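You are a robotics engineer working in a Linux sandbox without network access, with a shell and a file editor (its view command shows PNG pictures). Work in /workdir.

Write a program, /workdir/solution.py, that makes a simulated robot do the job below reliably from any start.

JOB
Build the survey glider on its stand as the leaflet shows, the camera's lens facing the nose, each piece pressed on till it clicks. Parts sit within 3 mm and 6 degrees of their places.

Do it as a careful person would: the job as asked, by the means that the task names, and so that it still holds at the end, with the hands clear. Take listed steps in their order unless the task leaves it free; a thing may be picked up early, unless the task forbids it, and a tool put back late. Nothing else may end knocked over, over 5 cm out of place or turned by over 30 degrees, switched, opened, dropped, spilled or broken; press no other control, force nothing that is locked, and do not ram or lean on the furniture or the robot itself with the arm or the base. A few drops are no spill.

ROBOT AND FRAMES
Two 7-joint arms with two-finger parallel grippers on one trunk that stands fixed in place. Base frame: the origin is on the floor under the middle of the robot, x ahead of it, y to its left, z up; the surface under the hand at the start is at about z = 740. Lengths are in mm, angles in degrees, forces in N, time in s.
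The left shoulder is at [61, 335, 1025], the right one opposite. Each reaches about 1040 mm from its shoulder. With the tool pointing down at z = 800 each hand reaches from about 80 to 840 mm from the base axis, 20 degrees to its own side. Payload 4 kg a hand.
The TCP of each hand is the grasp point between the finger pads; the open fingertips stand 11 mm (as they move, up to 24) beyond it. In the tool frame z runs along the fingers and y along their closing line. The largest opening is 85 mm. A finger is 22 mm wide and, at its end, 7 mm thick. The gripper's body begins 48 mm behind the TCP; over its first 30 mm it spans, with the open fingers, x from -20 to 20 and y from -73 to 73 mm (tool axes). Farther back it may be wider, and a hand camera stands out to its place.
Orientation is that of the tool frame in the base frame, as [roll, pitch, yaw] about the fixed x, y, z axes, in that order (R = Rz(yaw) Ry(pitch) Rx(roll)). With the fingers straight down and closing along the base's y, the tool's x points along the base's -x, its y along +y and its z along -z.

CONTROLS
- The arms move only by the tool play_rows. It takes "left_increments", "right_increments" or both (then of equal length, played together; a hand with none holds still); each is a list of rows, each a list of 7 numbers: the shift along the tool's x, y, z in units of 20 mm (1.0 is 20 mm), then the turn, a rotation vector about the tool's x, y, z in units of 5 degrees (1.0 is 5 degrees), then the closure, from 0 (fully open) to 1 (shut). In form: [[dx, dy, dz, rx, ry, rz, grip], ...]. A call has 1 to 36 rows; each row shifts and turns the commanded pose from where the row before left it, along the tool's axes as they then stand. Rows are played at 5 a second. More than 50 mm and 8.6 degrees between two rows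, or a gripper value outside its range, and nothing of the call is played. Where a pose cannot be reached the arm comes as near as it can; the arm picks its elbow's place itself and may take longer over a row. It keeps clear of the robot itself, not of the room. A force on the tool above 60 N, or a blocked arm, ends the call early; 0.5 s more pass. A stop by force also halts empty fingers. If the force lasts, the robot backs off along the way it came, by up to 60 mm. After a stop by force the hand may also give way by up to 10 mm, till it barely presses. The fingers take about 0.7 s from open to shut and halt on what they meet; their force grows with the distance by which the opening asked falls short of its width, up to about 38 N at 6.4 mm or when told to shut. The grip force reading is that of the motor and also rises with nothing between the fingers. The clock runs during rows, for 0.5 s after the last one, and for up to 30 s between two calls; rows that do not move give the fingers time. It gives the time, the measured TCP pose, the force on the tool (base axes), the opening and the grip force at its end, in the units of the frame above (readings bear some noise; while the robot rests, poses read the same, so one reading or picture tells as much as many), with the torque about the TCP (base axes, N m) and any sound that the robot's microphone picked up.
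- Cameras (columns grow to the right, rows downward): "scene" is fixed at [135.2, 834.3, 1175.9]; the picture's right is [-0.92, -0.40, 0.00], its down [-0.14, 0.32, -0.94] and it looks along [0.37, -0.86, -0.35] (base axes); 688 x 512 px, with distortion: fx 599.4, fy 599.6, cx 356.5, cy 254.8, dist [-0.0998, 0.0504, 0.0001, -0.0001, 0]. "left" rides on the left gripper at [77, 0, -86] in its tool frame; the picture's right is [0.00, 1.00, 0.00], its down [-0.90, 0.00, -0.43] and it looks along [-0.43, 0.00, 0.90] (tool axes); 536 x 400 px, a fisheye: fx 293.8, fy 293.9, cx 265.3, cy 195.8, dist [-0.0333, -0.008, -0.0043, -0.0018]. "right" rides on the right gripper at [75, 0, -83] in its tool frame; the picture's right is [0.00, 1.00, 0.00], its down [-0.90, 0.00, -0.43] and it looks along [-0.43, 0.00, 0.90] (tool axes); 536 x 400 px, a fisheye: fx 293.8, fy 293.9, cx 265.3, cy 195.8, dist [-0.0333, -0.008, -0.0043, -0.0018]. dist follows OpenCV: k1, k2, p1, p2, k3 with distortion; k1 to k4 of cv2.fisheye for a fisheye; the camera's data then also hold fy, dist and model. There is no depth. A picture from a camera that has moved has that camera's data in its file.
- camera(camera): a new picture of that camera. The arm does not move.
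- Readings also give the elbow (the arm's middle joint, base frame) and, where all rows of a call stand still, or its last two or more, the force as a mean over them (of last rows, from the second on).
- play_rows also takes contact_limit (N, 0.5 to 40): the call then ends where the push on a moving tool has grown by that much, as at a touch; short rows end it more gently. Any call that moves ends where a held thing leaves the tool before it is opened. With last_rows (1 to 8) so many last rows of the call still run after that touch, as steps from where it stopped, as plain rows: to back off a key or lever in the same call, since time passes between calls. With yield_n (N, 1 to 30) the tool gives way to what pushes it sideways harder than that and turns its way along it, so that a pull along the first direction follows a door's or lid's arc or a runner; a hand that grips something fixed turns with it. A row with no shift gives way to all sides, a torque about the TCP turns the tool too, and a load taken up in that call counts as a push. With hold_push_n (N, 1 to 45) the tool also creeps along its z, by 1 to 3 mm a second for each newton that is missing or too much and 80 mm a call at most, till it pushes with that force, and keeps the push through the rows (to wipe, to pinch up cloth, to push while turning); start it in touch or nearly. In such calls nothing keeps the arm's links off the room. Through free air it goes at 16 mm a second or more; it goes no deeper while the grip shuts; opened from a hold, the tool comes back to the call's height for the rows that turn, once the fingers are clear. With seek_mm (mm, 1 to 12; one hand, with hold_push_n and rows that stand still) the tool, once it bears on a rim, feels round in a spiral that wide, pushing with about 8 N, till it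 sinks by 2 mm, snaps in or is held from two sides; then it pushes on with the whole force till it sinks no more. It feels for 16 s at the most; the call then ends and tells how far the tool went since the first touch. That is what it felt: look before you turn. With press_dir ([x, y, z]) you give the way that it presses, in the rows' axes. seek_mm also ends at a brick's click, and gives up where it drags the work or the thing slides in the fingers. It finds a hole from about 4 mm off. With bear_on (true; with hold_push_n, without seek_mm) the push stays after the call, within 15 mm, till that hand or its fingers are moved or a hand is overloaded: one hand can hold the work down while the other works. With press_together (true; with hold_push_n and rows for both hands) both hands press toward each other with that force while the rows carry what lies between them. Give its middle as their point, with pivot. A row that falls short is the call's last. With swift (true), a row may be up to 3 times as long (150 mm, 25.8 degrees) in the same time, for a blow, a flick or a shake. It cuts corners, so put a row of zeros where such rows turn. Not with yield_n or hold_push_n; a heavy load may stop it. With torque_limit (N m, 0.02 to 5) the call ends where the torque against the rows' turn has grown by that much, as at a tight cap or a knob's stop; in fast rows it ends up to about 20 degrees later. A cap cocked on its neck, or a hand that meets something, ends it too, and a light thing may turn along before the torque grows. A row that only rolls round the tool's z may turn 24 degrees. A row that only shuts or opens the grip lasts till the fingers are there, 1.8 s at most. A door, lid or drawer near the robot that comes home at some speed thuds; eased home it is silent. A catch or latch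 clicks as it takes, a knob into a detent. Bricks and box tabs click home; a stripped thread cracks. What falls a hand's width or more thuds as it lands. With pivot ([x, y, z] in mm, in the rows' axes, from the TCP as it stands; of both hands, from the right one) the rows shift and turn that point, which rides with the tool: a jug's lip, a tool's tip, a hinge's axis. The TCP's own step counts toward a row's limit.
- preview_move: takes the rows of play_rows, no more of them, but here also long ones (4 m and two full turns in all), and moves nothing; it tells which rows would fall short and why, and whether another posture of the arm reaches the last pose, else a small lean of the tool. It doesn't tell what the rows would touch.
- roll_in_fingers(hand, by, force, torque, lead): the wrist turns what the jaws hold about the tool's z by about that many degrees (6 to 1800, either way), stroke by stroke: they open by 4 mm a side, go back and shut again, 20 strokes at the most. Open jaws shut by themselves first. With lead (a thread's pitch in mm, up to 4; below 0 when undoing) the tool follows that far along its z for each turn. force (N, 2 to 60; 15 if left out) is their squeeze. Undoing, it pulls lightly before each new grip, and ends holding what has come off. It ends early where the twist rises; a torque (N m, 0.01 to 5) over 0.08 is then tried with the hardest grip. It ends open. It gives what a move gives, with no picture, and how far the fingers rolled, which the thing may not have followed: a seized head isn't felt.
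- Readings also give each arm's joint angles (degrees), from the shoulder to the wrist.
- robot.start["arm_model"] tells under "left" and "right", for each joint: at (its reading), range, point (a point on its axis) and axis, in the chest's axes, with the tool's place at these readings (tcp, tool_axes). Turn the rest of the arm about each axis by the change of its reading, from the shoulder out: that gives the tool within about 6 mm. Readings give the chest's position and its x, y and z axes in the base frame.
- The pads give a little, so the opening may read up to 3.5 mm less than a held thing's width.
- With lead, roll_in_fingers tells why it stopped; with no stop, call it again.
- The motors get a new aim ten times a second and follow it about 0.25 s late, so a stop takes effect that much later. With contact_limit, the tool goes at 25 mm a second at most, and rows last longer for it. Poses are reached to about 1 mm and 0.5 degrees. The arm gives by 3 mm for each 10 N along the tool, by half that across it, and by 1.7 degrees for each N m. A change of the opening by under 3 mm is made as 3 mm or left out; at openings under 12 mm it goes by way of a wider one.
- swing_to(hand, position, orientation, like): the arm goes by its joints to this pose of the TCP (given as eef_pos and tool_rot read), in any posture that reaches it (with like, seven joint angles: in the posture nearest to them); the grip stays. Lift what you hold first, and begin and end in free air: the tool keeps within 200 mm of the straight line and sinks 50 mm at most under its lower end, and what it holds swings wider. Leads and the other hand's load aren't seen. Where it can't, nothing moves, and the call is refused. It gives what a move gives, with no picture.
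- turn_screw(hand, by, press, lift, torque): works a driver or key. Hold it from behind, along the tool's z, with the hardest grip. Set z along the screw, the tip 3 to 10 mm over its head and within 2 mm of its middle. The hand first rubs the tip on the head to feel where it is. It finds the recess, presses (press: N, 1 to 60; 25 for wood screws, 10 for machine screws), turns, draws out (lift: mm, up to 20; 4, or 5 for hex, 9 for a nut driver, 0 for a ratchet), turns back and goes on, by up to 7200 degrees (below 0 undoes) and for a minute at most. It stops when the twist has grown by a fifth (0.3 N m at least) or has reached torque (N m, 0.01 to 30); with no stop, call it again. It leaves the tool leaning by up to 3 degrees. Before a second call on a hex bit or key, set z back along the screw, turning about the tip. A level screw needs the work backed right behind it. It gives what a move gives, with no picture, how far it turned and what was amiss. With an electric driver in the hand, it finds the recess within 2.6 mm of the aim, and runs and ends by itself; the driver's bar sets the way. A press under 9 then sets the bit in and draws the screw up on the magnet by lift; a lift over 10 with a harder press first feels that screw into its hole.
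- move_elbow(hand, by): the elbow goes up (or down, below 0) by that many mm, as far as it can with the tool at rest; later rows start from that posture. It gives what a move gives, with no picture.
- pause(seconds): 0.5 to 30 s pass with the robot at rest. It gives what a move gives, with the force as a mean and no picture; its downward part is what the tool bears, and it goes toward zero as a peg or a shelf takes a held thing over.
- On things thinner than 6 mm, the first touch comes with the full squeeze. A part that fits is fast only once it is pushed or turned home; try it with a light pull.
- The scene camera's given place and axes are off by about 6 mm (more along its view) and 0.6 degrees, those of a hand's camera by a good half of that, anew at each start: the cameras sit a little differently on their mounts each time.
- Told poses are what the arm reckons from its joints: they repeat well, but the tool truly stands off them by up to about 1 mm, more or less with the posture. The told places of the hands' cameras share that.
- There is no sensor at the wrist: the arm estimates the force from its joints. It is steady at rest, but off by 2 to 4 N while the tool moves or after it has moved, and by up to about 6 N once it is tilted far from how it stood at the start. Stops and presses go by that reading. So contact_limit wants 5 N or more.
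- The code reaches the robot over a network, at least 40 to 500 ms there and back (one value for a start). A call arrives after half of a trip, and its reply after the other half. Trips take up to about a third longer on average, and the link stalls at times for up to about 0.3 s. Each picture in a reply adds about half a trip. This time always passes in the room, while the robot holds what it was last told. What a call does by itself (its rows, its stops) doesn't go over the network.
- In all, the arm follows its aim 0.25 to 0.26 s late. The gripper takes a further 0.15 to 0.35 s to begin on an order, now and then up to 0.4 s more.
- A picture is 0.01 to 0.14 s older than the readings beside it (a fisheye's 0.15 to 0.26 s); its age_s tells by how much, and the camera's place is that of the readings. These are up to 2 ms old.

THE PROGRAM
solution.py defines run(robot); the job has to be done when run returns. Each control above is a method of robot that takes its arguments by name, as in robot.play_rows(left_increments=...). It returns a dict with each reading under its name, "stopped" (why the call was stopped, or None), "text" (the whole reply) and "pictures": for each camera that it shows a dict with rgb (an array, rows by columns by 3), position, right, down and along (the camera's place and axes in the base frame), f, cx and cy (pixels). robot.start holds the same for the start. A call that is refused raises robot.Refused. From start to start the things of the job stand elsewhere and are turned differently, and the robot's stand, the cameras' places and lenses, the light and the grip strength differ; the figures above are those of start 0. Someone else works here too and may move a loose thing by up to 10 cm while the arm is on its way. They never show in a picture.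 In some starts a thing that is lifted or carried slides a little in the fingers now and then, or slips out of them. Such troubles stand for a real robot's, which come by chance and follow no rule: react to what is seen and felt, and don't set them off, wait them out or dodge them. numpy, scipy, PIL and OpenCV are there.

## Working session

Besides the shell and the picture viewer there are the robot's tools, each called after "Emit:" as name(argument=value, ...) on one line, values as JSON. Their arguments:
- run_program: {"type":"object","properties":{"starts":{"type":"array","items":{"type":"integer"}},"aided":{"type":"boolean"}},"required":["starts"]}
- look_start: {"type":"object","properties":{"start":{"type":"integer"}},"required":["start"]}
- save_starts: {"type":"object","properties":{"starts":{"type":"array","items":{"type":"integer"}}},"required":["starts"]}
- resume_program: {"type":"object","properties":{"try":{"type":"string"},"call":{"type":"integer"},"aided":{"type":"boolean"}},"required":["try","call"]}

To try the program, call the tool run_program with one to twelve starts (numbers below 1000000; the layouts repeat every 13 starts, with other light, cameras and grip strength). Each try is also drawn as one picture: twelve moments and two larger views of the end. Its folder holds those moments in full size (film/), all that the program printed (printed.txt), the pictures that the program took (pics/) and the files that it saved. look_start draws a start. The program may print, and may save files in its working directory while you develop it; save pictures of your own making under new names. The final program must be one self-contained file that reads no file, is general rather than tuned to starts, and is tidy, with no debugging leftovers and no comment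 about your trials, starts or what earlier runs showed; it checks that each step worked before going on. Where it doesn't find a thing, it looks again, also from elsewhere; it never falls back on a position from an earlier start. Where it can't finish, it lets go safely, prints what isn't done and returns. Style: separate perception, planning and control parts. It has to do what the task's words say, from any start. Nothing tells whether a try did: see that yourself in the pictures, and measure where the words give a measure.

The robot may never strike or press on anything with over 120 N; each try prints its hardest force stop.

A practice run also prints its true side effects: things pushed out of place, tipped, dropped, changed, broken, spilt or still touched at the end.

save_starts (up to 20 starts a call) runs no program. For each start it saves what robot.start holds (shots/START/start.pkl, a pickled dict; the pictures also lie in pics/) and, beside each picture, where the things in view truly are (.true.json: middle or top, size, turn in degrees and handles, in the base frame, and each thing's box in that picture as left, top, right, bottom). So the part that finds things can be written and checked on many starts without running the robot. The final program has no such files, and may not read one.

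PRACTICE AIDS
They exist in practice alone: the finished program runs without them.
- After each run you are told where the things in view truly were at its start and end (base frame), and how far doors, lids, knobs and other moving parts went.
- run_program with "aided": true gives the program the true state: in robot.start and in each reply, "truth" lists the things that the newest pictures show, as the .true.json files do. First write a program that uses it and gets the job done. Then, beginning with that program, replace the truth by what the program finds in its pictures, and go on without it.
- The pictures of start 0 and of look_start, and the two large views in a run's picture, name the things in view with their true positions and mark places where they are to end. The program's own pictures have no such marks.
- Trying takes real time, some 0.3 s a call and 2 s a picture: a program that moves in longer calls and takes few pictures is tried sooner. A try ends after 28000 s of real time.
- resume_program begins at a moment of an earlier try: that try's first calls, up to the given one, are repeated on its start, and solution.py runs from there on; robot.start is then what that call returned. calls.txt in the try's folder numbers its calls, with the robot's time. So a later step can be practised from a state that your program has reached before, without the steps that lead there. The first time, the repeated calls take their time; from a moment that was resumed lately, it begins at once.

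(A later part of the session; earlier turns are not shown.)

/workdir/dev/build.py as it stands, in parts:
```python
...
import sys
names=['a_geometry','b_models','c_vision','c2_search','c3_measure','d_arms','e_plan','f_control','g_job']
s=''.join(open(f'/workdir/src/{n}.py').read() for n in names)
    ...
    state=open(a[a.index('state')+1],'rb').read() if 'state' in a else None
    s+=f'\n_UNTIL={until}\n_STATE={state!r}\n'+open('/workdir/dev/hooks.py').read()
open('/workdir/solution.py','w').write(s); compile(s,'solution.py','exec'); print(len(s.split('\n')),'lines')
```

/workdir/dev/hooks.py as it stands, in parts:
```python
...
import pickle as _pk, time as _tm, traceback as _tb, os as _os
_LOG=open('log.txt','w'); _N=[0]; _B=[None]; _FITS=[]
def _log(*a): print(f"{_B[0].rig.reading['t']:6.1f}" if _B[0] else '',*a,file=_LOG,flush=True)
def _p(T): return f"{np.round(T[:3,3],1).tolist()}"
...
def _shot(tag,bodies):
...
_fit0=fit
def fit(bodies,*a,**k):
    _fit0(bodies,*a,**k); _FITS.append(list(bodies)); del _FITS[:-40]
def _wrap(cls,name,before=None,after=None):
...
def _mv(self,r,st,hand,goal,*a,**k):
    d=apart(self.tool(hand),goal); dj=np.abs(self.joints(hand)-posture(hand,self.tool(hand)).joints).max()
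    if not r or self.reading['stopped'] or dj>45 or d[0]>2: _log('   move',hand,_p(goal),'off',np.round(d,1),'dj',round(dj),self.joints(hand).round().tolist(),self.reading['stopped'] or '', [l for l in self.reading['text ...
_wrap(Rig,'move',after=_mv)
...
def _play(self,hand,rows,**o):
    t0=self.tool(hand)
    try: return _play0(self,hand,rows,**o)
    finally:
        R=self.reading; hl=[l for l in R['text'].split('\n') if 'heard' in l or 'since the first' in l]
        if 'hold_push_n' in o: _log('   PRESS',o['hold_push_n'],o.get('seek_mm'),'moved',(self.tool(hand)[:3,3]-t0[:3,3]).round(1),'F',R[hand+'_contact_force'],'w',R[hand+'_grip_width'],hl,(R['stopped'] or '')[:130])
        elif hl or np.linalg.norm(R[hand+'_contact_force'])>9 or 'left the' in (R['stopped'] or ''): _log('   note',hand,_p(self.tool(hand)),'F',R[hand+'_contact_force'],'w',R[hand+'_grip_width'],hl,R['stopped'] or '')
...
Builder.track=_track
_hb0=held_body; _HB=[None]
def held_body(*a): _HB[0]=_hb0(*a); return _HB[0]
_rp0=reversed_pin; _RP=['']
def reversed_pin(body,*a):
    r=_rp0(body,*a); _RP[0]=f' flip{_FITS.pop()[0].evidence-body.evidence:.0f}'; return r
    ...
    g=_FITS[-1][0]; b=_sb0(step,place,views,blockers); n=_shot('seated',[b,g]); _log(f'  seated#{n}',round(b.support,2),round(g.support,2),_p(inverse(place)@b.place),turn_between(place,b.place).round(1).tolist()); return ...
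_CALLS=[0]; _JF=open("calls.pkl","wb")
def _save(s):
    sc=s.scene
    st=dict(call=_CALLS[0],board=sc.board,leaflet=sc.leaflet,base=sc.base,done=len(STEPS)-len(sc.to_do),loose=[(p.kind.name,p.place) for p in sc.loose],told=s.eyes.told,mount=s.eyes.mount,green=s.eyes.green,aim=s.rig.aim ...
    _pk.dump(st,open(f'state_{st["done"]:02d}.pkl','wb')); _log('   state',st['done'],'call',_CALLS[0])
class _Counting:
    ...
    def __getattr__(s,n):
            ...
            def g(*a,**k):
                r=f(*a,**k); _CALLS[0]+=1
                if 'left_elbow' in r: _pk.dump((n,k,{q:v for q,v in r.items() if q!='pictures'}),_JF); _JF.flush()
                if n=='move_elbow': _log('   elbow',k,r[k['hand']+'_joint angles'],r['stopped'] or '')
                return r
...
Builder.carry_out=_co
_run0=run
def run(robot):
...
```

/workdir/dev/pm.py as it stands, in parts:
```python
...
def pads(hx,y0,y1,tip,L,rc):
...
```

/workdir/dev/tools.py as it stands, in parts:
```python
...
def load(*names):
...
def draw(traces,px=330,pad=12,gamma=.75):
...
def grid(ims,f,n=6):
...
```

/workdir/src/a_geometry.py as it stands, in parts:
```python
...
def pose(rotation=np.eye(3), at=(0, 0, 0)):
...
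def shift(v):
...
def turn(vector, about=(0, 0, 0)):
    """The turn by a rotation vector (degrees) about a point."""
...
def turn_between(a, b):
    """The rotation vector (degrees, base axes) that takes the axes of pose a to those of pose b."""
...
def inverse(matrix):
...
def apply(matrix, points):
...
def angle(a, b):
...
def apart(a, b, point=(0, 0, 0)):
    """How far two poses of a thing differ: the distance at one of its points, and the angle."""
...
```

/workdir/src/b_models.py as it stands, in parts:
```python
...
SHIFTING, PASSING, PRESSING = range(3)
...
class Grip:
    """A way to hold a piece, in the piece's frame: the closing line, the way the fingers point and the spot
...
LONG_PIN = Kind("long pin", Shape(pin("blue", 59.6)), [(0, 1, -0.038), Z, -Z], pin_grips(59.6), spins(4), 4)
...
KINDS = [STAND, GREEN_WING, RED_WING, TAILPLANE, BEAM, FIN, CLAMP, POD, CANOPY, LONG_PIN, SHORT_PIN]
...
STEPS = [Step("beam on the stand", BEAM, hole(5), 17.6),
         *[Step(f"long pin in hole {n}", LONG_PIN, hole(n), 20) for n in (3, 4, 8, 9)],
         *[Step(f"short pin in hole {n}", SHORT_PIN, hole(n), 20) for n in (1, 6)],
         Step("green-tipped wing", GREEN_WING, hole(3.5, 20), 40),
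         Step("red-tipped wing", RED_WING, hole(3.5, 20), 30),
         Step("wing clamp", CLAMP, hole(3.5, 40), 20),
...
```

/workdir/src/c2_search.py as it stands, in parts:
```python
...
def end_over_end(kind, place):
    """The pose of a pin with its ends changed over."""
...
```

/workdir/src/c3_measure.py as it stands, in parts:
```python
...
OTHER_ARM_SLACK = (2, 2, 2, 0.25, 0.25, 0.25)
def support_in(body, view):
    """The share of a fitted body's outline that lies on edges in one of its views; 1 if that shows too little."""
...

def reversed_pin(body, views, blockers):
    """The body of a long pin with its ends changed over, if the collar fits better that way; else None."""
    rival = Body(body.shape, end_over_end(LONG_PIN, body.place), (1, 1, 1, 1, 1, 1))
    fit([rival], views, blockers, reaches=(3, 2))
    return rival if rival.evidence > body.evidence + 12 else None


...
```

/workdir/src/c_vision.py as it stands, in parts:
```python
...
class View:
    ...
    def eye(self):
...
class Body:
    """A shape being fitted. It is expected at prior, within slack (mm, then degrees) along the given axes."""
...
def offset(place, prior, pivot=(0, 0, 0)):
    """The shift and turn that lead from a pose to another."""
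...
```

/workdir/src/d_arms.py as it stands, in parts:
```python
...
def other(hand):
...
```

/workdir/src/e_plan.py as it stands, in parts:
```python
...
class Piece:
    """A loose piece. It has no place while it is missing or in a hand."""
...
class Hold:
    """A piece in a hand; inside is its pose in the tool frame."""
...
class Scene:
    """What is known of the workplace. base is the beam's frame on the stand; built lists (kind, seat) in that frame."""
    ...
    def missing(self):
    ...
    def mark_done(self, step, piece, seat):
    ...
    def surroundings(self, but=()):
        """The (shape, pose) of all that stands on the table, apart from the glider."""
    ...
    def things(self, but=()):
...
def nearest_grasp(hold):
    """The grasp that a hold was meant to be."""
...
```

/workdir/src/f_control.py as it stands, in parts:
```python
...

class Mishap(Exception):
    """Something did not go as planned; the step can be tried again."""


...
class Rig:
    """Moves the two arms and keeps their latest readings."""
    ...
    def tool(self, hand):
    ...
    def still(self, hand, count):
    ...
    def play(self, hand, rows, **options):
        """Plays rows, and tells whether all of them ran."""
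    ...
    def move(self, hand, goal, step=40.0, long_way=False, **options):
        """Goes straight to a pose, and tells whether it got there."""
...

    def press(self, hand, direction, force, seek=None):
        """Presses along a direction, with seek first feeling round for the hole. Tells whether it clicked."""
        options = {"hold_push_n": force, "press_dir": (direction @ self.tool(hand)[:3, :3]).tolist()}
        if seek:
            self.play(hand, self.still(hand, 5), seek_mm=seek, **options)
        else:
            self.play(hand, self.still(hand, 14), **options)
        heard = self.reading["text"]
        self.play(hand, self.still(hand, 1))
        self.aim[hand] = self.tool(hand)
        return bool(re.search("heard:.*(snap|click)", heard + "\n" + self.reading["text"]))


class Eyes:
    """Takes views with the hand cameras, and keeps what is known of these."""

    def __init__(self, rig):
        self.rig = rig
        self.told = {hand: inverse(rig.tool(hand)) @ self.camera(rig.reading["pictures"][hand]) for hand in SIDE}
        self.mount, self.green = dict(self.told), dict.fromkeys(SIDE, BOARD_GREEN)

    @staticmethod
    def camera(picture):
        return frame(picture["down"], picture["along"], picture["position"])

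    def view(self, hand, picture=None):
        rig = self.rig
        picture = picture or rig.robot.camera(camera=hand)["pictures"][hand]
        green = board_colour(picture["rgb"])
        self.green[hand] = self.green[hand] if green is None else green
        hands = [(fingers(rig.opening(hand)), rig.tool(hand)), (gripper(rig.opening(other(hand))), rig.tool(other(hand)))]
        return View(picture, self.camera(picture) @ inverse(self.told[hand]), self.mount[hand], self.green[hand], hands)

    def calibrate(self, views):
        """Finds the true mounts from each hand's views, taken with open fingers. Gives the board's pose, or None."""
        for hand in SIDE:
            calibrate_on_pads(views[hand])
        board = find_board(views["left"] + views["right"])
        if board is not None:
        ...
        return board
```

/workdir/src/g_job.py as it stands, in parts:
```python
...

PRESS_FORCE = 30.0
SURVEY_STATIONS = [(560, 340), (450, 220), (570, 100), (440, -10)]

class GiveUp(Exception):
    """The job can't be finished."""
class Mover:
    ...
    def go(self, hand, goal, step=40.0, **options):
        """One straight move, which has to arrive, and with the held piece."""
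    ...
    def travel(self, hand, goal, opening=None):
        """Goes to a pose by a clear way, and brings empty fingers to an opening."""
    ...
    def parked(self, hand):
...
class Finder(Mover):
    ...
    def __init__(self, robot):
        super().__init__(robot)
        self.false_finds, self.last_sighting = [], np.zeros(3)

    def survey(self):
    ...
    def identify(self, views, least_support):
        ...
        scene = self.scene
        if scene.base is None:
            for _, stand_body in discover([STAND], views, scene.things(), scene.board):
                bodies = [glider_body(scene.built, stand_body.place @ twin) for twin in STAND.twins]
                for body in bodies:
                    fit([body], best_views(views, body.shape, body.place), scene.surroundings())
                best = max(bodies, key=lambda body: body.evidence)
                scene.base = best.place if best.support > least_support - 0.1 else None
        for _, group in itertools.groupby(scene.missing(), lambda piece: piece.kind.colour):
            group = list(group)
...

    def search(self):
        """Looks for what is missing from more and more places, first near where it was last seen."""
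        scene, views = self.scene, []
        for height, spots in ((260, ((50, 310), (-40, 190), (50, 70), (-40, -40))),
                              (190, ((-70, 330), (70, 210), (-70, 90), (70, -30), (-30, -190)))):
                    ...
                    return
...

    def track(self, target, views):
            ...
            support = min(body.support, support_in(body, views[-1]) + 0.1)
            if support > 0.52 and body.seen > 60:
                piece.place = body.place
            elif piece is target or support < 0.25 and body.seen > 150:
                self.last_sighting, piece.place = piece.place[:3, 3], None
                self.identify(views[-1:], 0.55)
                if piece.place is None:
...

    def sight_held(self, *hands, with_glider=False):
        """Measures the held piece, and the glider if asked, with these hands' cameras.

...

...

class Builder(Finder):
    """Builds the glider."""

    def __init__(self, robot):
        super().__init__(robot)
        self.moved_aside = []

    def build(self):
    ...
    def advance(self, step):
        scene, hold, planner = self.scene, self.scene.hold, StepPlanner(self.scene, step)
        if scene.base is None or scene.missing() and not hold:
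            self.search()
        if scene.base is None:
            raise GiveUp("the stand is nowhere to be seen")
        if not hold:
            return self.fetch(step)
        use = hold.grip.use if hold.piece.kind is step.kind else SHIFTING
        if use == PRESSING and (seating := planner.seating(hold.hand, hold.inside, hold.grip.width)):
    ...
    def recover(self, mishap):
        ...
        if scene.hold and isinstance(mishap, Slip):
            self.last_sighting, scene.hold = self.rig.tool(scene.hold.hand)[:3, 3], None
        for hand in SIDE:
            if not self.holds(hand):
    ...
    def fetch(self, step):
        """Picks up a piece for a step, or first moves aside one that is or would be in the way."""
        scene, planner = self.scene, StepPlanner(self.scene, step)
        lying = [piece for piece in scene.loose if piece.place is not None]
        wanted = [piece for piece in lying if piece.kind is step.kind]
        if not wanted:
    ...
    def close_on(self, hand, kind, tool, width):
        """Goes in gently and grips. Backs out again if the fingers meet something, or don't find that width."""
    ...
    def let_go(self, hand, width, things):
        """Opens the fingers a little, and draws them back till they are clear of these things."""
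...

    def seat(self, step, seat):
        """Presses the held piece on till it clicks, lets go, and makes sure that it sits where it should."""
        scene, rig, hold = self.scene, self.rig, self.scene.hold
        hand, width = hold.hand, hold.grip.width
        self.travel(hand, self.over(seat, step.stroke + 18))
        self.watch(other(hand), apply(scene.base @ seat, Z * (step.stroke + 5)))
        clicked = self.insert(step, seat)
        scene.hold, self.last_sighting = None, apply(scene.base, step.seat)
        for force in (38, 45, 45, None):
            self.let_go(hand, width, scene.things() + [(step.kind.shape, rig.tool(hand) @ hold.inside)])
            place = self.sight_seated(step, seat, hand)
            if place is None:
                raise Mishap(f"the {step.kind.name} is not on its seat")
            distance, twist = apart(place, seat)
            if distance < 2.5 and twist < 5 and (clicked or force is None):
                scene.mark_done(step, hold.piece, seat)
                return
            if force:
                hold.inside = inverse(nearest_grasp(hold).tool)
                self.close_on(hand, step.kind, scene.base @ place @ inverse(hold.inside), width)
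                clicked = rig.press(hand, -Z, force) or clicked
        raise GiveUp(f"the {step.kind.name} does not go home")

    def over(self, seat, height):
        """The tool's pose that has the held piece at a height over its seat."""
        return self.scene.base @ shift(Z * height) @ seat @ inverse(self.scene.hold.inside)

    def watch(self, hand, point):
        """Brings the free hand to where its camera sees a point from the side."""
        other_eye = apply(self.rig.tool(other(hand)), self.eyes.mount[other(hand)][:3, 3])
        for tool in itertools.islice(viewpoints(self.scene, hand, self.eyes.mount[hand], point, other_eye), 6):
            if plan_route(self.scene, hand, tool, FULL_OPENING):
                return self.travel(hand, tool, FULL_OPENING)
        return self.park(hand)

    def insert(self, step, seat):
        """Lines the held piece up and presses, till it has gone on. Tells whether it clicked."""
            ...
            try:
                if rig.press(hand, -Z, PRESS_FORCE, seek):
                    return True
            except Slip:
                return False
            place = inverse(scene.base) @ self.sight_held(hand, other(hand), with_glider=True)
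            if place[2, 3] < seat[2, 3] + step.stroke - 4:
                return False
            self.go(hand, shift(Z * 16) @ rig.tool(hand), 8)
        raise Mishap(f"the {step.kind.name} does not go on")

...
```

```bash
cd /workdir; python3 - <<'E'
import sys; sys.path.insert(0,'dev'); from sub import sub
s=open('src/c3_measure.py').read()
a=s.index('def held_body'); b=s.index('def reversed_pin')
s=s[:a]+'''def held_body(kind, inside, own, views, blockers, loose):
    """The fitted body of a piece in the fingers of the hand that took the view own, and its pose in that hand.

    It can slide and tip only along the pads. The mounts of the loose views are taken to be a little off.
    """
    def fitted(start):
        copies = {view: copy.copy(view) for view in views}
        slack = (5, 2 if own in loose else 0.8, 5, 2, 10, 4) if len(views) > 1 else (2, 0.8, 2, 2, 3, 4)
        body = Body(kind.shape, own.tool @ start, slack, own.tool[:3, :3], apply(inverse(start), 15 * Z))
        fit([body], list(copies.values()), blockers, loose=[([copies[view]], OTHER_ARM_SLACK) for view in loose])
        worst = min(support_in(body, view) for view in copies.values())
        return body, own.mount @ inverse(copies[own].camera) @ body.place, worst

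    best = fitted(inside)
    for tip, slide in ((9, 0), (-9, 0), (0, 6 * Z), (0, -6 * Z), (0, 7 * X), (0, -7 * X), (18, 0), (-18, 0), (30, 0), (-30, 0)):
        if best[2] < (0.75 if len(views) > 1 else 0.6):
            rival = fitted(shift(slide) @ turn(tip * Y, 15 * Z) @ inside)
            best = rival if rival[0].evidence > best[0].evidence + 5 else best
    return best[:2]


'''+s[b:]
open('src/c3_measure.py','w').write(s)

s=open('src/g_job.py').read()
a=s.index('    def sight_held'); b=s.index('class Builder')
s=s[:a]+'''    def sight_glider(self, views, in_the_way):
        """Measures the glider in a view from each hand, and with it how far the second arm disagrees with the first."""
        scene = self.scene
        glider = glider_body(scene.built, scene.base)
        fit([glider], views, scene.surroundings() + [in_the_way], (12, 6, 3, 2), [(views[1:], OTHER_ARM_SLACK)])
        scene.base = glider.place if glider.support > 0.25 else None
        if scene.base is None:
            raise Mishap("the stand is no longer where it was seen")

    def sight_held(self, *hands, with_glider=False):
        """Measures the held piece, and the glider if asked, with these hands' cameras.

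        Gives the piece's pose as the first of these hands has to take it, since the arms don't quite agree.
        """
        scene, hold, views = self.scene, self.scene.hold, [self.eyes.view(hand) for hand in hands]
        kind, own = hold.piece.kind, views[hands.index(hold.hand)]
        if with_glider:
            self.sight_glider(views, (kind.shape, own.tool @ hold.inside))
        body, inside = held_body(kind, hold.inside, own, views, scene.things(), [] if with_glider else views[1:])
        backwards = kind is LONG_PIN and not (hold.passed or with_glider) and is_reversed(body, scene.things())
        if body.support > 0.35 or backwards:
            hold.inside = end_over_end(kind, inside) if backwards else inside
        if backwards or body.support <= 0.35 and len(views) > 1:
            hold.grip = replace(hold.grip, use=SHIFTING)
            raise Mishap(f"the {kind.name} doesn't sit in the fingers as it should")
        return body.place

    def sight_seated(self, step, seat, hand):
        """The pose in the beam's frame of a piece that has been let go on its seat, or None if it isn't there."""
        scene, views = self.scene, [self.eyes.view(hand), self.eyes.view(other(hand))]
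        self.sight_glider(views, (step.kind.shape, scene.base @ seat))
        body = seated_body(step, scene.base @ seat, views, scene.things())
        return inverse(scene.base) @ body.place if body.support > 0.4 else None


@dataclass
class Placing:
    """A piece that has been brought to its seat, and is not yet known to sit there."""
    hold: Hold
    seat: np.ndarray
    clicked: bool = False


'''+s[b:]
a=s.index('    def seat(self'); b=s.index('    def over(')
s=s[:a]+'''    def seat(self, step, seat):
        """Brings the held piece to its seat, presses it on and lets go."""
        scene, rig, hold = self.scene, self.rig, self.scene.hold
        self.travel(hold.hand, self.over(seat, step.stroke + 18))
        self.placing = Placing(hold, seat)
        self.watch(other(hold.hand), apply(scene.base @ seat, Z * (step.stroke + 5)))
        self.placing.clicked = self.insert(step, seat)
        scene.hold, self.last_sighting = None, apply(scene.base, step.seat)
        self.let_go(hold.hand, hold.grip.width, scene.things() + [(step.kind.shape, rig.tool(hold.hand) @ hold.inside)])

    def confirm(self, step):
        """Makes sure that a piece which has been let go sits where it should; if need be, presses it again."""
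        scene, rig, placing = self.scene, self.rig, self.placing
        hand, width, seat = placing.hold.hand, placing.hold.grip.width, placing.seat
        grasp = nearest_grasp(placing.hold).tool
        if self.parked(hand):
            self.travel(hand, shift(Z * (step.stroke + 50)) @ scene.base @ seat @ grasp, width + 11)
            self.watch(other(hand), apply(scene.base @ seat, Z * 20))
        for presses in range(4):
            place = self.sight_seated(step, seat, hand)
            if place is None or np.linalg.norm((place - seat)[:2, 3]) > 6 or apart(place, seat)[1] > 20:
                self.placing, self.searched = None, False
                raise Mishap(f"the {step.kind.name} is not on its seat")
            distance, twist = apart(place, seat)
            if distance < 2.5 and twist < 5 and (placing.clicked or presses > 1):
                self.placing = None
                return scene.mark_done(step, placing.hold.piece, seat)
            if presses < 3:
                self.close_on(hand, step.kind, scene.base @ pose(seat[:3, :3], place[:3, 3]) @ grasp, width)
                placing.clicked |= rig.push_down(hand, max(place[2, 3] - seat[2, 3], 0))
                self.let_go(hand, width, scene.things() + [(step.kind.shape, scene.base @ place)])
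        raise Mishap(f"the {step.kind.name} does not go home")

'''+s[b:]
open('src/g_job.py','w').write(s)
sub('c3_measure','''def reversed_pin(body, views, blockers):
    """The body of a long pin with its ends changed over, if the collar fits better that way; else None."""
    rival = Body(body.shape, end_over_end(LONG_PIN, body.place), (1, 1, 1, 1, 1, 1))
    fit([rival], views, blockers, reaches=(3, 2))
    return rival if rival.evidence > body.evidence + 12 else None
''','''def is_reversed(body, blockers):
    """Whether the collar of a fitted long pin fits better with the ends changed over."""
    rival = Body(body.shape, end_over_end(LONG_PIN, body.place), (1, 1, 1, 1, 1, 1))
    fit([rival], [trace.view for trace in body.traces], blockers, reaches=(3, 2))
    return rival.evidence > body.evidence + 12
''')
sub('g_job','''            try:
                if rig.press(hand, -Z, PRESS_FORCE, seek):
                    return True
            except Slip:
                return False
            place = inverse(scene.base) @ self.sight_held(hand, other(hand), with_glider=True)
            if place[2, 3] < seat[2, 3] + step.stroke - 4:
                return False
''','''            if rig.feel_in(hand, seek):
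                return True
            height = (inverse(scene.base) @ self.sight_held(hand, other(hand), with_glider=True) - seat)[2, 3]
            if height < step.stroke - 5:
                return rig.push_down(hand, max(height, 0))
''')
sub('g_job','PRESS_FORCE = 30.0\n','')
sub('g_job','''        self.moved_aside = []
''','''        self.moved_aside, self.placing = [], None
''')
sub('g_job','''        if scene.base is None or scene.missing() and not hold:
            self.search()
        if scene.base is None:
            raise GiveUp("the stand is nowhere to be seen")
        if not hold:
            return self.fetch(step)
''','''        if scene.base is None:
            self.search()
        if scene.base is None:
            raise GiveUp("the stand is nowhere to be seen")
        if not hold:
            return self.confirm(step) if self.placing else self.fetch(step)
        self.placing = None
''')
sub('g_job','''            self.last_sighting, scene.hold = self.rig.tool(scene.hold.hand)[:3, 3], None
''','''            self.lose(scene.hold.piece, self.rig.tool(scene.hold.hand))
            scene.hold = None
''')
sub('g_job','''        lying = [piece for piece in scene.loose if piece.place is not None]
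        wanted =''','''        needed = all(piece.place is None for piece in scene.loose if piece.kind is step.kind)
        if scene.missing() and (needed or not self.searched):
            self.search()
        lying = [piece for piece in scene.loose if piece.place is not None]
        wanted =''')
sub('g_job','''                self.last_sighting, piece.place = piece.place[:3, 3], None
            raise Mishap(f"the fingers''','''                self.lose(piece, piece.place)
            raise Mishap(f"the fingers''')
sub('g_job','''                self.last_sighting, piece.place = piece.place[:3, 3], None
                self.identify''','''                self.lose(piece, piece.place)
                self.identify''')
sub('g_job','''        self.false_finds, self.last_sighting = [], np.zeros(3)
''','''        self.false_finds, self.last_sighting, self.searched = [], np.zeros(3), False

    def lose(self, piece, last_place):
        piece.place, self.last_sighting, self.searched = None, last_place[:3, 3], False
''')
sub('g_job','''        scene, views = self.scene, []
        for height''','''        scene, views, self.searched = self.scene, [], True
        for height''')
sub('g_job','''                self.placing, self.searched = None, False
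''','''                self.placing = None
                self.lose(placing.hold.piece, scene.base @ seat)
''')
sub('g_job','''        scene.hold, self.last_sighting = None, apply(scene.base, step.seat)
''','''        scene.hold = None
''')
sub('g_job','''            if support > 0.52 and body.seen > 60:''','''            if support > (0.52 if piece is target else 0.8) and body.seen > 60:''')
s=open('src/f_control.py').read()
a=s.index('    def press('); b=s.index('class Eyes')
s=s[:a]+'''    def clicked(self):
        return bool(re.search("heard:.*(snap|click)", self.reading["text"]))

    def feel_in(self, hand, seek):
        """Goes down, feels round that far for the hole and presses. Tells whether it clicked."""
        down = (-Z @ self.tool(hand)[:3, :3]).tolist()
        self.play(hand, self.still(hand, 5), hold_push_n=PRESS_FORCE, seek_mm=seek, press_dir=down)
        clicked = self.clicked()
        self.play(hand, self.still(hand, 1))
        self.aim[hand] = self.tool(hand)
        return clicked or self.clicked()

    def push_down(self, hand, depth):
        """Goes down by about that much, till the push is firm. Tells whether it clicked."""
        depth += 20
        self.move(hand, shift(-Z * depth) @ self.tool(hand), max(2, depth / 33), contact_limit=40)
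        return self.clicked()


'''+s[b:]
s=s.replace('class Mishap(','PRESS_FORCE = 35.0\n\n\nclass Mishap(')
open('src/f_control.py','w').write(s)

# hooks
s=open('dev/hooks.py').read()
a=s.index('_hb0=held_body'); b=s.index('_CALLS=[0]')
s=s[:a]+'''_hb0=held_body; _HB=[None]; _GB=[None]
def held_body(*a): n=_NF[0]; r=_hb0(*a); _HB[0]=r[0]; r[0].n=_NF[0]-n; return r
_rp0=is_reversed; _RP=['']
def is_reversed(body,*a):
    r=_rp0(body,*a); _RP[0]=f' flip{_FITS.pop()[0].evidence-body.evidence:.0f}'; return r
_gb0=glider_body
def glider_body(*a): _GB[0]=_gb0(*a); return _GB[0]
def _sh(s,r,st,*hands,with_glider=False):
    H=s.scene.hold; b=_HB[0]
    if b is None: _log('  held: glider lost',_GB[0].support,_shot('glider',[_GB[0]])); return
    bs=[b]
    if with_glider:
        g=copy.copy(_GB[0]); g.traces=[copy.copy(t) for t in g.traces]; bs.append(g)
        for t,u in zip(g.traces,b.traces): t.view=u.view
    n=_shot('held',bs); d=H.inside@inverse(st[0]); x=''
    if with_glider and s.scene.base is not None:
        rel=inverse(s.scene.base)@b.place; x=f" G{g.support:.2f} d{(s.scene.base[:3,3]-st[1][:3,3]).round(1).tolist()} @{_p(rel)} tilt{angle(rel[:3,2],Z):.1f} yaw{np.degrees(np.arctan2(rel[1,0],rel[0,0])):.1f}"
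    _log(f'  held#{n}',''.join(h[0] for h in hands),[round(support_in(b,t.view),2) for t in b.traces],f'n{b.n}',(apply(d,15*Z)-15*Z).round(1).tolist(),turn_between(np.eye(4),d).round(1).tolist(),x+_RP[0]); _RP[0]=''
def _shb(s,*a,**k): _HB[0]=None; return s.scene.hold.inside.copy(),s.scene.base
_wrap(Builder,'sight_held',before=_shb,after=_sh)
_sb0=seated_body
def seated_body(step,place,views,blockers):
    g=_GB[0]; b=_sb0(step,place,views,blockers); n=_shot('seated',[b,g]); _log(f'  seated#{n}',round(b.support,2),round(g.support,2),_p(inverse(place)@b.place),turn_between(place,b.place).round(1).tolist()); return b
def _state(s):
    sc=s.scene; H=sc.hold
    return dict(call=_CALLS[0],board=sc.board,leaflet=sc.leaflet,base=sc.base,done=len(STEPS)-len(sc.to_do),loose=[(p.kind.name,p.place) for p in sc.loose],told=s.eyes.told,mount=s.eyes.mount,green=s.eyes.green,aim=s.rig.aim,closure=s.rig.closure,
        hold=H and (H.hand,sc.loose.index(H.piece),H.inside,[i for i,g in enumerate(H.piece.kind.grips) if g.tips==H.grip.tips and (g.closing==H.grip.closing).all()][0],H.passed),reading={k:v for k,v in s.rig.reading.items() if k!='pictures'})
_SF=open('sights.pkl','wb'); _PICS=[]
def _dumped(name):
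    f=getattr(Builder,name)
    def g(s,*a,**k):
        st=_pk.dumps(_state(s)); n0=_N[0]; del _PICS[:]
        try: return f(s,*a,**k)
        finally: _pk.dump((name,n0+1,[STEPS.index(x) if isinstance(x,Step) else x for x in a],k,st,list(_PICS)),_SF); _SF.flush()
    setattr(Builder,name,g)
_dumped('sight_held'); _dumped('sight_seated')
'''+s[b:]
a=s.index('    sc=s.scene\n    st=dict(call'); b=s.index('    _pk.dump(st,open(f')
s=s[:a]+'    st=_state(s)\n'+s[b:]
s=s.replace("_fit0(bodies,*a,**k); _FITS","_NF[0]+=1; _fit0(bodies,*a,**k); _FITS").replace('_FITS=[]','_FITS=[]; _NF=[0]')
s=s.replace("                if n=='move_elbow'","                if n=='camera': _PICS.append({h:{**p,'rgb':cv2.imencode('.png',p['rgb'])[1]} for h,p in r['pictures'].items()})\n                if n=='move_elbow'")
s=s.replace("_run0=run","""_rc0=Builder.recover; _MIS=[0]
def _rc(s,m):
    _MIS[0]+=1; _pk.dump(_state(s),open(f'mishap_{_MIS[0]}.pkl','wb'))
    if _MIS[0]>7: raise GiveUp('dev: too many mishaps')
    return _rc0(s,m)
Builder.recover=_rc
_run0=run""")
s=s.replace("if 'hold_push_n' in o: _log('   PRESS',o['hold_push_n'],","if 'hold_push_n' in o or o.get('contact_limit',0)>20: _log('   PRESS',o.get('hold_push_n'),").replace("(R['stopped'] or '')[:130])","(R['stopped'] or '').split(': ',1)[-1].split(';')[0][:60])")
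s=s.replace("self.reading['stopped'] or '', [l for","(self.reading['stopped'] or '').split(';')[0][:90], [l for").replace("or dj>45 or","or dj>75 or")
open('dev/hooks.py','w').write(s)
E
cat > dev/replay.py <<'E'
"""helpers to replay sights offline"""
from tools import *
S=load('a_geometry','b_models','c_vision','c2_search','c3_measure','d_arms','e_plan','f_control','g_job'); from sol import *
import glob
def run_dir(p): return sorted(glob.glob(f'/workdir/runs/{p}*'))[-1]
def records(f):
    f=open(f,'rb')
    while True:
        try: yield pickle.load(f)
        except EOFError: return
class Fake:
    def __init__(s,reading,pics): s.start=reading; s.pics=list(pics)
    def camera(s,camera):
        p=s.pics.pop(0)[camera]; return {'pictures':{camera:{**p,'rgb':cv2.imdecode(p['rgb'],1) if p['rgb'].ndim<3 else p['rgb']}}}
def builder(st,pics=()):
    b=Builder.__new__(Builder); b.rig=Rig(Fake(st['reading'],pics)); b.eyes=Eyes.__new__(Eyes); e=b.eyes; e.rig=b.rig; e.told,e.mount,e.green=st['told'],st['mount'],st['green']
    sc=b.scene=Scene(b.rig); sc.board,sc.leaflet,sc.base=st['board'],st['leaflet'],st['base']; sc.built+=[(q.kind,q.seat) for q in STEPS[:st['done']]]; sc.to_do=STEPS[st['done']:]
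    sc.loose=[Piece([k for k in KINDS if k.name==n][0],p) for n,p in st['loose']]
    if st.get('hold'): h,i,ins,gi,ps=st['hold']; sc.hold=Hold(h,sc.loose[i],ins,sc.loose[i].kind.grips[gi],ps)
    b.false_finds=[]; b.moved_aside=[]
    return b
E
cat > /tmp/r1.py <<'E'
import sys; sys.path.insert(0,'/workdir/dev')
from replay import *
d=run_dir('013'); C=list(records(d+'/calls.pkl')); st=pickle.load(open(d+'/state_03.pkl','rb'))
fs=sorted(glob.glob(d+'/pics/*.json'),key=lambda f:int(os.path.basename(f).split('_')[0]))
def pic(i):
    j=json.load(open(fs[i])); j['rgb']=cv2.imread(fs[i][:-5]+'.png')[:,:,::-1].copy(); return {os.path.basename(fs[i])[:-5].split('_')[1]:j}
print([os.path.basename(f) for f in fs[:14]])
ims=[]
for t,i,hand,tips in ((263.7,5,'right',(0,-4.5,5)),(265.9,7,'right',(0,-4.5,5)),(274.8,9,'left',(0,0,23))):
    st['reading']=[r for n,k,r in C if abs(r['t']-t)<.05][-1]; b=builder(st,[pic(i),pic(i+1)]); vs=[b.eyes.view('left'),b.eyes.view('right')]; own=vs[hand=='right']
    gs=[g for g in LONG_PIN.grasps if g.grip.tips==tips and g.family[1]==0]
    if hand=='right': g=min(gs,key=lambda g:inverse(g.tool)[0,2]*-1)
    else: g=gs[0]
    t0=time.time(); body,ins=held_body(LONG_PIN,inverse(g.tool),own,vs,[],vs[1:]); dd=ins@g.tool
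    print(t,[round(support_in(body,x.view),2) for x in body.traces],(apply(dd,15*Z)-15*Z).round(1),turn_between(np.eye(4),dd).round(1),[offset(np.eye(4),x.view.mount@inverse(v.mount)).round(1) for x,v in zip(body.traces,vs)][1],round(time.time()-t0,1))
    ims+=[draw([x],260) for x in body.traces]
grid(ims,'/workdir/v/a.png',6)
E
OMP_NUM_THREADS=1 python3 /tmp/r1.py
```

```text
['141_right.json', '143_left.json', '144_right.json', '149_right.json', '152_right.json', '156_right.json', '160_left.json', '161_right.json', '163_left.json', '164_right.json', '169_left.json', '170_right.json', '176_left.json', '177_right.json']Traceback (most recent call last):
  File "/tmp/r1.py", line 10, in <module>
    st['reading']=[r for n,k,r in C if abs(r['t']-t)<.05][-1]; b=builder(st,[pic(i),pic(i+1)]); vs=[b.eyes.view('left'),b.eyes.view('right')]; own=vs[hand=='right']
                                                                                                    ~~~~~~~~~~~^^^^^^^^
  File "/workdir/src/f_control.py", line 124, in view
    picture = picture or rig.robot.camera(camera=hand)["pictures"][hand]
                         ~~~~~~~~~~~~~~~~^^^^^^^^^^^^^
  File "/workdir/dev/replay.py", line 14, in camera
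    p=s.pics.pop(0)[camera]; return {'pictures':{camera:{**p,'rgb':cv2.imdecode(p['rgb'],1) if p['rgb'].ndim<3 else p['rgb']}}}
      ~~~~~~~~~~~~~^^^^^^^^
KeyError: 'left'
```

View /workdir/v/a.png

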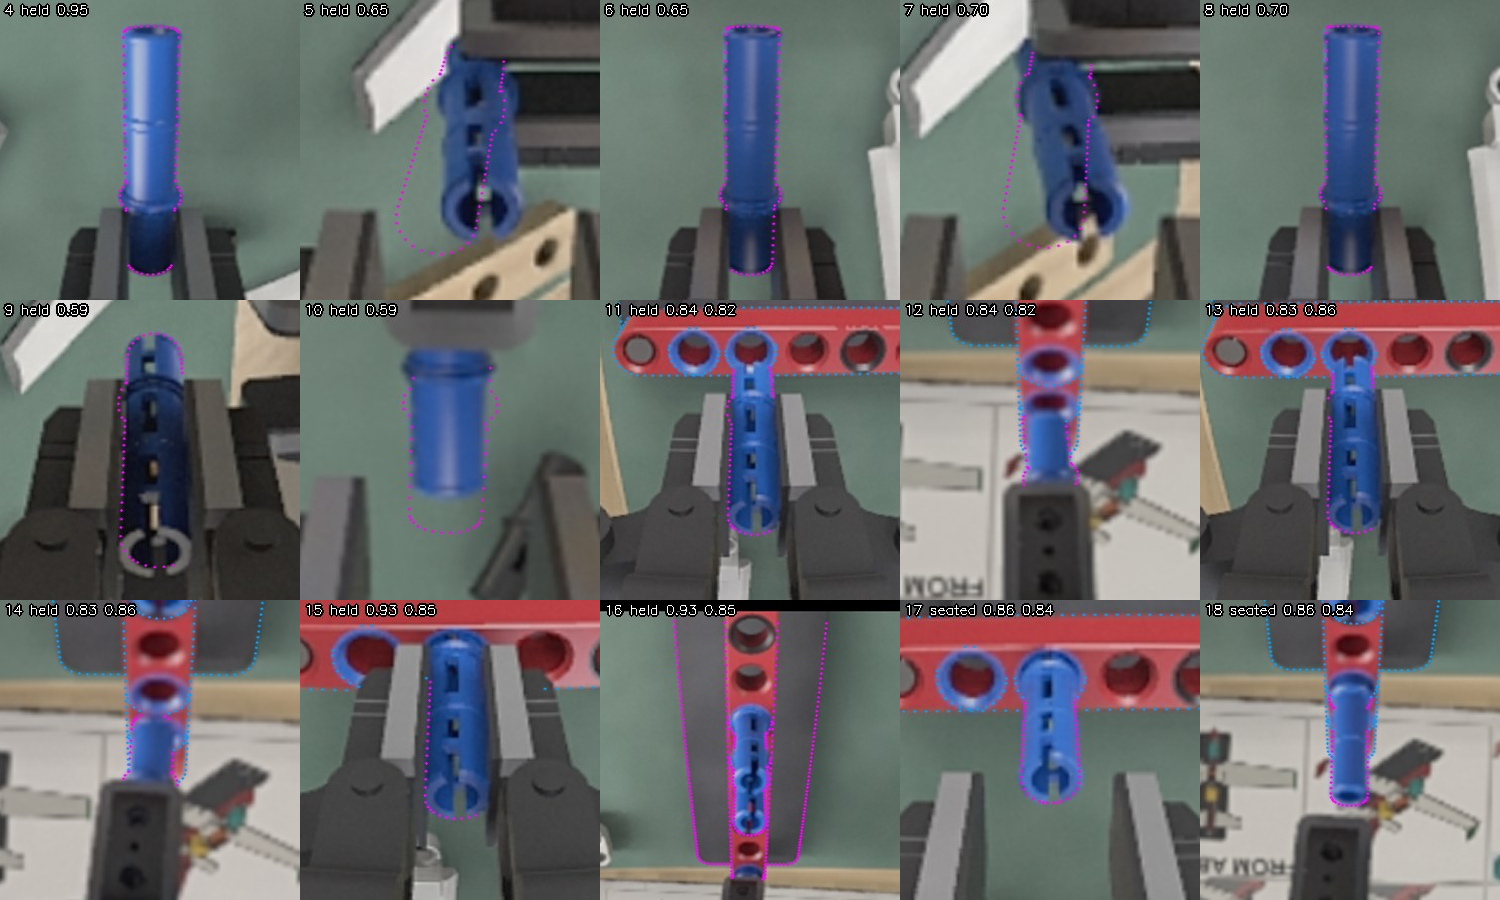

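```bash
cd /workdir; sed -i 's/(263.7,5,/(263.7,6,/; s/(265.9,7,/(265.9,8,/; s/(274.8,9,/(274.8,10,/; s/^print(\[os.*//' /tmp/r1.py; OMP_NUM_THREADS=1 python3 /tmp/r1.py
```

```text
263.7 [0.83, 0.85] [-0.6  0.3  2.6] [ 0.  -0.8 -0.4] [-1.1  0.5 -3.  -0.   0.   0. ] 0.0
265.9 [0.81, 0.84] [-0.6  0.3  2.6] [ 0.1 -0.8 -0.2] [-1.3  0.5 -2.6 -0.   0.   0.1] 0.0
274.8 [0.7, 0.76] [1.9 0.6 1.4] [ 1.  -2.9 -0. ] [-2.   1.1 -1.8 -0.  -0.   0. ] 0.4
```

View /workdir/v/a.png

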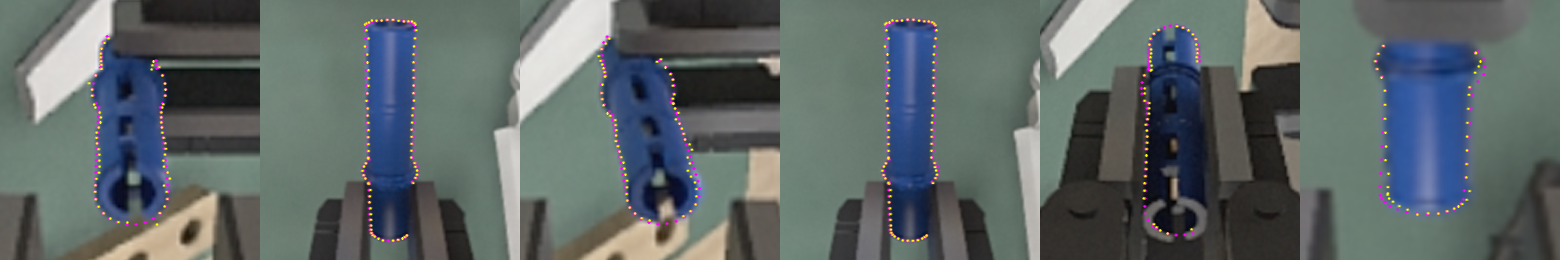

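```bash
cd /workdir; python3 - <<'E'
import sys; sys.path.insert(0,'dev'); from sub import sub
sub('b_models','Grip(PRESSING, Y, -Z, (0, 0, 23), 11.8), Grip(PRESSING, Y, -Z, (4, 0, 23), 11.8, 0.3)','Grip(PRESSING, Y, -Z, (0, 0, 24), 11.8), Grip(PRESSING, Y, -Z, (4, 0, 24), 11.8, 0.3)')
E
python3 dev/build.py
```

```text
2213 lines
```

Emit:
run_program(starts=[3,4])

```text
start 3: the program ran to its end; ended at 1102 s after 565 calls; force stops 0; side effects: none; picture: runs/014_start3/film.png
truly, at the start (base frame, mm): glider stand middle [458.0, -10.0, 783.0], turned -90.0 degrees; fuselage beam middle [440.0, 82.0, 759.0], turned -90.0 degrees; long jumbo pin middle [316.0, -91.0, 756.0], turned 24.0 degrees; long jumbo pin middle [393.0, -379.0, 756.0], turned 62.0 degrees; long jumbo pin middle [445.0, -184.0, 756.0], turned 75.0 degrees; long jumbo pin middle [378.0, -316.0, 756.0], turned -68.0 degrees; short jumbo pin middle [369.0, -169.0, 756.0], turned -37.0 degrees; short jumbo pin middle [490.0, -200.0, 756.0], turned -29.0 degrees; green-tipped wing middle [543.0, 246.0, 762.0], turned -88.0 degrees; red-tipped wing middle [548.0, -210.0, 762.0], turned -92.0 degrees; wing clamp middle [372.0, 347.0, 759.0], turned -160.0 degrees; tailplane middle [453.0, -299.0, 759.0], turned 105.0 degrees; tail fin middle [446.0, 315.0, 756.0], turned -113.0 degrees; canopy middle [370.0, 226.0, 760.0], turned 16.0 degrees; camera pod middle [476.0, 181.0, 764.0], turned 137.0 degrees; glider board middle [450.0, -10.0, 750.0], turned -90.0 degrees
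truly, at the end (base frame, mm): glider stand middle [459.0, -9.0, 783.0], turned -90.0 degrees; fuselage beam middle [449.0, -9.0, 809.0], turned -90.0 degrees; long jumbo pin middle [539.0, -9.0, 828.0], turned 100.0 degrees; long jumbo pin middle [439.0, -9.0, 829.0], turned 79.0 degrees; long jumbo pin middle [519.0, -9.0, 828.0], turned -171.0 degrees; long jumbo pin middle [419.0, -9.0, 829.0], turned 79.0 degrees; short jumbo pin middle [479.0, -9.0, 818.0], turned 168.0 degrees; short jumbo pin middle [379.0, -9.0, 818.0], turned -171.0 degrees; green-tipped wing middle [431.0, 82.0, 832.0], turned -90.0 degrees; red-tipped wing middle [431.0, -98.0, 830.0], turned -90.0 degrees; wing clamp middle [373.0, 348.0, 759.0], turned -160.0 degrees; tailplane middle [454.0, -299.0, 759.0], turned 105.0 degrees; tail fin middle [447.0, 316.0, 756.0], turned -113.0 degrees; canopy middle [371.0, 227.0, 760.0], turned 16.0 degrees; camera pod middle [466.0, 247.0, 764.0], turned 136.0 degrees; teal t-shirt middle [643.0, -510.0, 772.0], its own corners (two of the hem, then the upper outer ends) [[564.0, -515.0, 741.0], [636.0, -506.0, 741.0], [693.0, -609.0, 741.0], [588.0, -434.0, 741.0]], the middle of its top edge [727.0, -533.0, 745.0], 21% lying open
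beam on the stand: done
long pin in hole 3: done
long pin in hole 4: done
long pin in hole 8: done
long pin in hole 9: done
short pin in hole 1: done
short pin in hole 6: done
green-tipped wing: the piece has slipped out of the fingers
green-tipped wing: done
red-tipped wing: the red-tipped wing does not go home
red-tipped wing: the red-tipped wing does not go home
red-tipped wing: the red-tipped wing does not go home
red-tipped wing: the red-tipped wing does not go home
red-tipped wing: the red-tipped wing does not go home
red-tipped wing: the red-tipped wing does not go home
red-tipped wing: the red-tipped wing does not go home
Stopping: dev: too many mishaps.
Not done: red-tipped wing, wing clamp, tailplane, fin, canopy, camera pod.

start 4: the program ran to its end; ended at 231 s after 102 calls; force stops 0; side effects: none; picture: runs/014_start4/film.png
truly, at the start (base frame, mm): glider stand middle [508.0, 40.0, 783.0], turned -90.0 degrees; fuselage beam middle [490.0, 132.0, 759.0], turned -90.0 degrees; long jumbo pin middle [342.0, -170.0, 753.0], turned -144.0 degrees; long jumbo pin middle [451.0, -210.0, 756.0], turned -42.0 degrees; long jumbo pin middle [428.0, -299.0, 756.0], turned -28.0 degrees; long jumbo pin middle [415.0, -208.0, 756.0], turned -8.0 degrees; short jumbo pin middle [358.0, -240.0, 756.0], turned -16.0 degrees; short jumbo pin middle [447.0, -135.0, 756.0], turned 2.0 degrees; green-tipped wing middle [593.0, 296.0, 762.0], turned -88.0 degrees; red-tipped wing middle [598.0, -160.0, 762.0], turned -92.0 degrees; wing clamp middle [424.0, 311.0, 759.0], turned -89.0 degrees; tailplane middle [507.0, -295.0, 759.0], turned 86.0 degrees; tail fin middle [467.0, 273.0, 756.0], turned 174.0 degrees; canopy middle [494.0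, 393.0, 760.0], turned 113.0 degrees; camera pod middle [416.0, 367.0, 764.0], turned 51.0 degrees; glider board middle [500.0, 40.0, 750.0], turned -90.0 degrees
truly, at the end (base frame, mm): glider stand middle [508.0, 40.0, 783.0], turned -90.0 degrees; fuselage beam middle [498.0, 40.0, 809.0], turned -90.0 degrees; long jumbo pin middle [342.0, -170.0, 753.0], turned -144.0 degrees; long jumbo pin middle [468.0, 40.0, 828.0], turned 168.0 degrees; long jumbo pin middle [425.0, -304.0, 756.0], turned -57.0 degrees; long jumbo pin middle [415.0, -208.0, 756.0], turned -8.0 degrees; short jumbo pin middle [359.0, -240.0, 756.0], turned -16.0 degrees; short jumbo pin middle [447.0, -135.0, 756.0], turned 2.0 degrees; green-tipped wing middle [593.0, 296.0, 762.0], turned -88.0 degrees; red-tipped wing middle [598.0, -160.0, 762.0], turned -92.0 degrees; wing clamp middle [424.0, 311.0, 759.0], turned -89.0 degrees; tailplane middle [507.0, -295.0, 759.0], turned 86.0 degrees; tail fin middle [467.0, 273.0, 756.0], turned 174.0 degrees; canopy middle [494.0, 393.0, 760.0], turned 113.0 degrees; camera pod middle [416.0, 367.0, 764.0], turned 51.0 degrees; teal t-shirt middle [693.0, -460.0, 772.0], its own corners (two of the hem, then the upper outer ends) [[614.0, -465.0, 741.0], [686.0, -456.0, 741.0], [743.0, -559.0, 741.0], [638.0, -384.0, 741.0]], the middle of its top edge [777.0, -483.0, 745.0], 21% lying open
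beam on the stand: done
long pin in hole 3: done
long pin in hole 4: the right hand did not get where it should
long pin in hole 4: the right hand did not get where it should
long pin in hole 4: the right hand did not get where it should
long pin in hole 4: the right hand did not get where it should
long pin in hole 4: the right hand did not get where it should
long pin in hole 4: the right hand did not get where it should
long pin in hole 4: the right hand did not get where it should
long pin in hole 4: the right hand did not get where it should
Stopping: dev: too many mishaps.
Not done: long pin in hole 4, long pin in hole 8, long pin in hole 9, short pin in hole 1, short pin in hole 6, green-tipped wing, red-tipped wing, wing clamp, tailplane, fin, canopy, camera pod.
```

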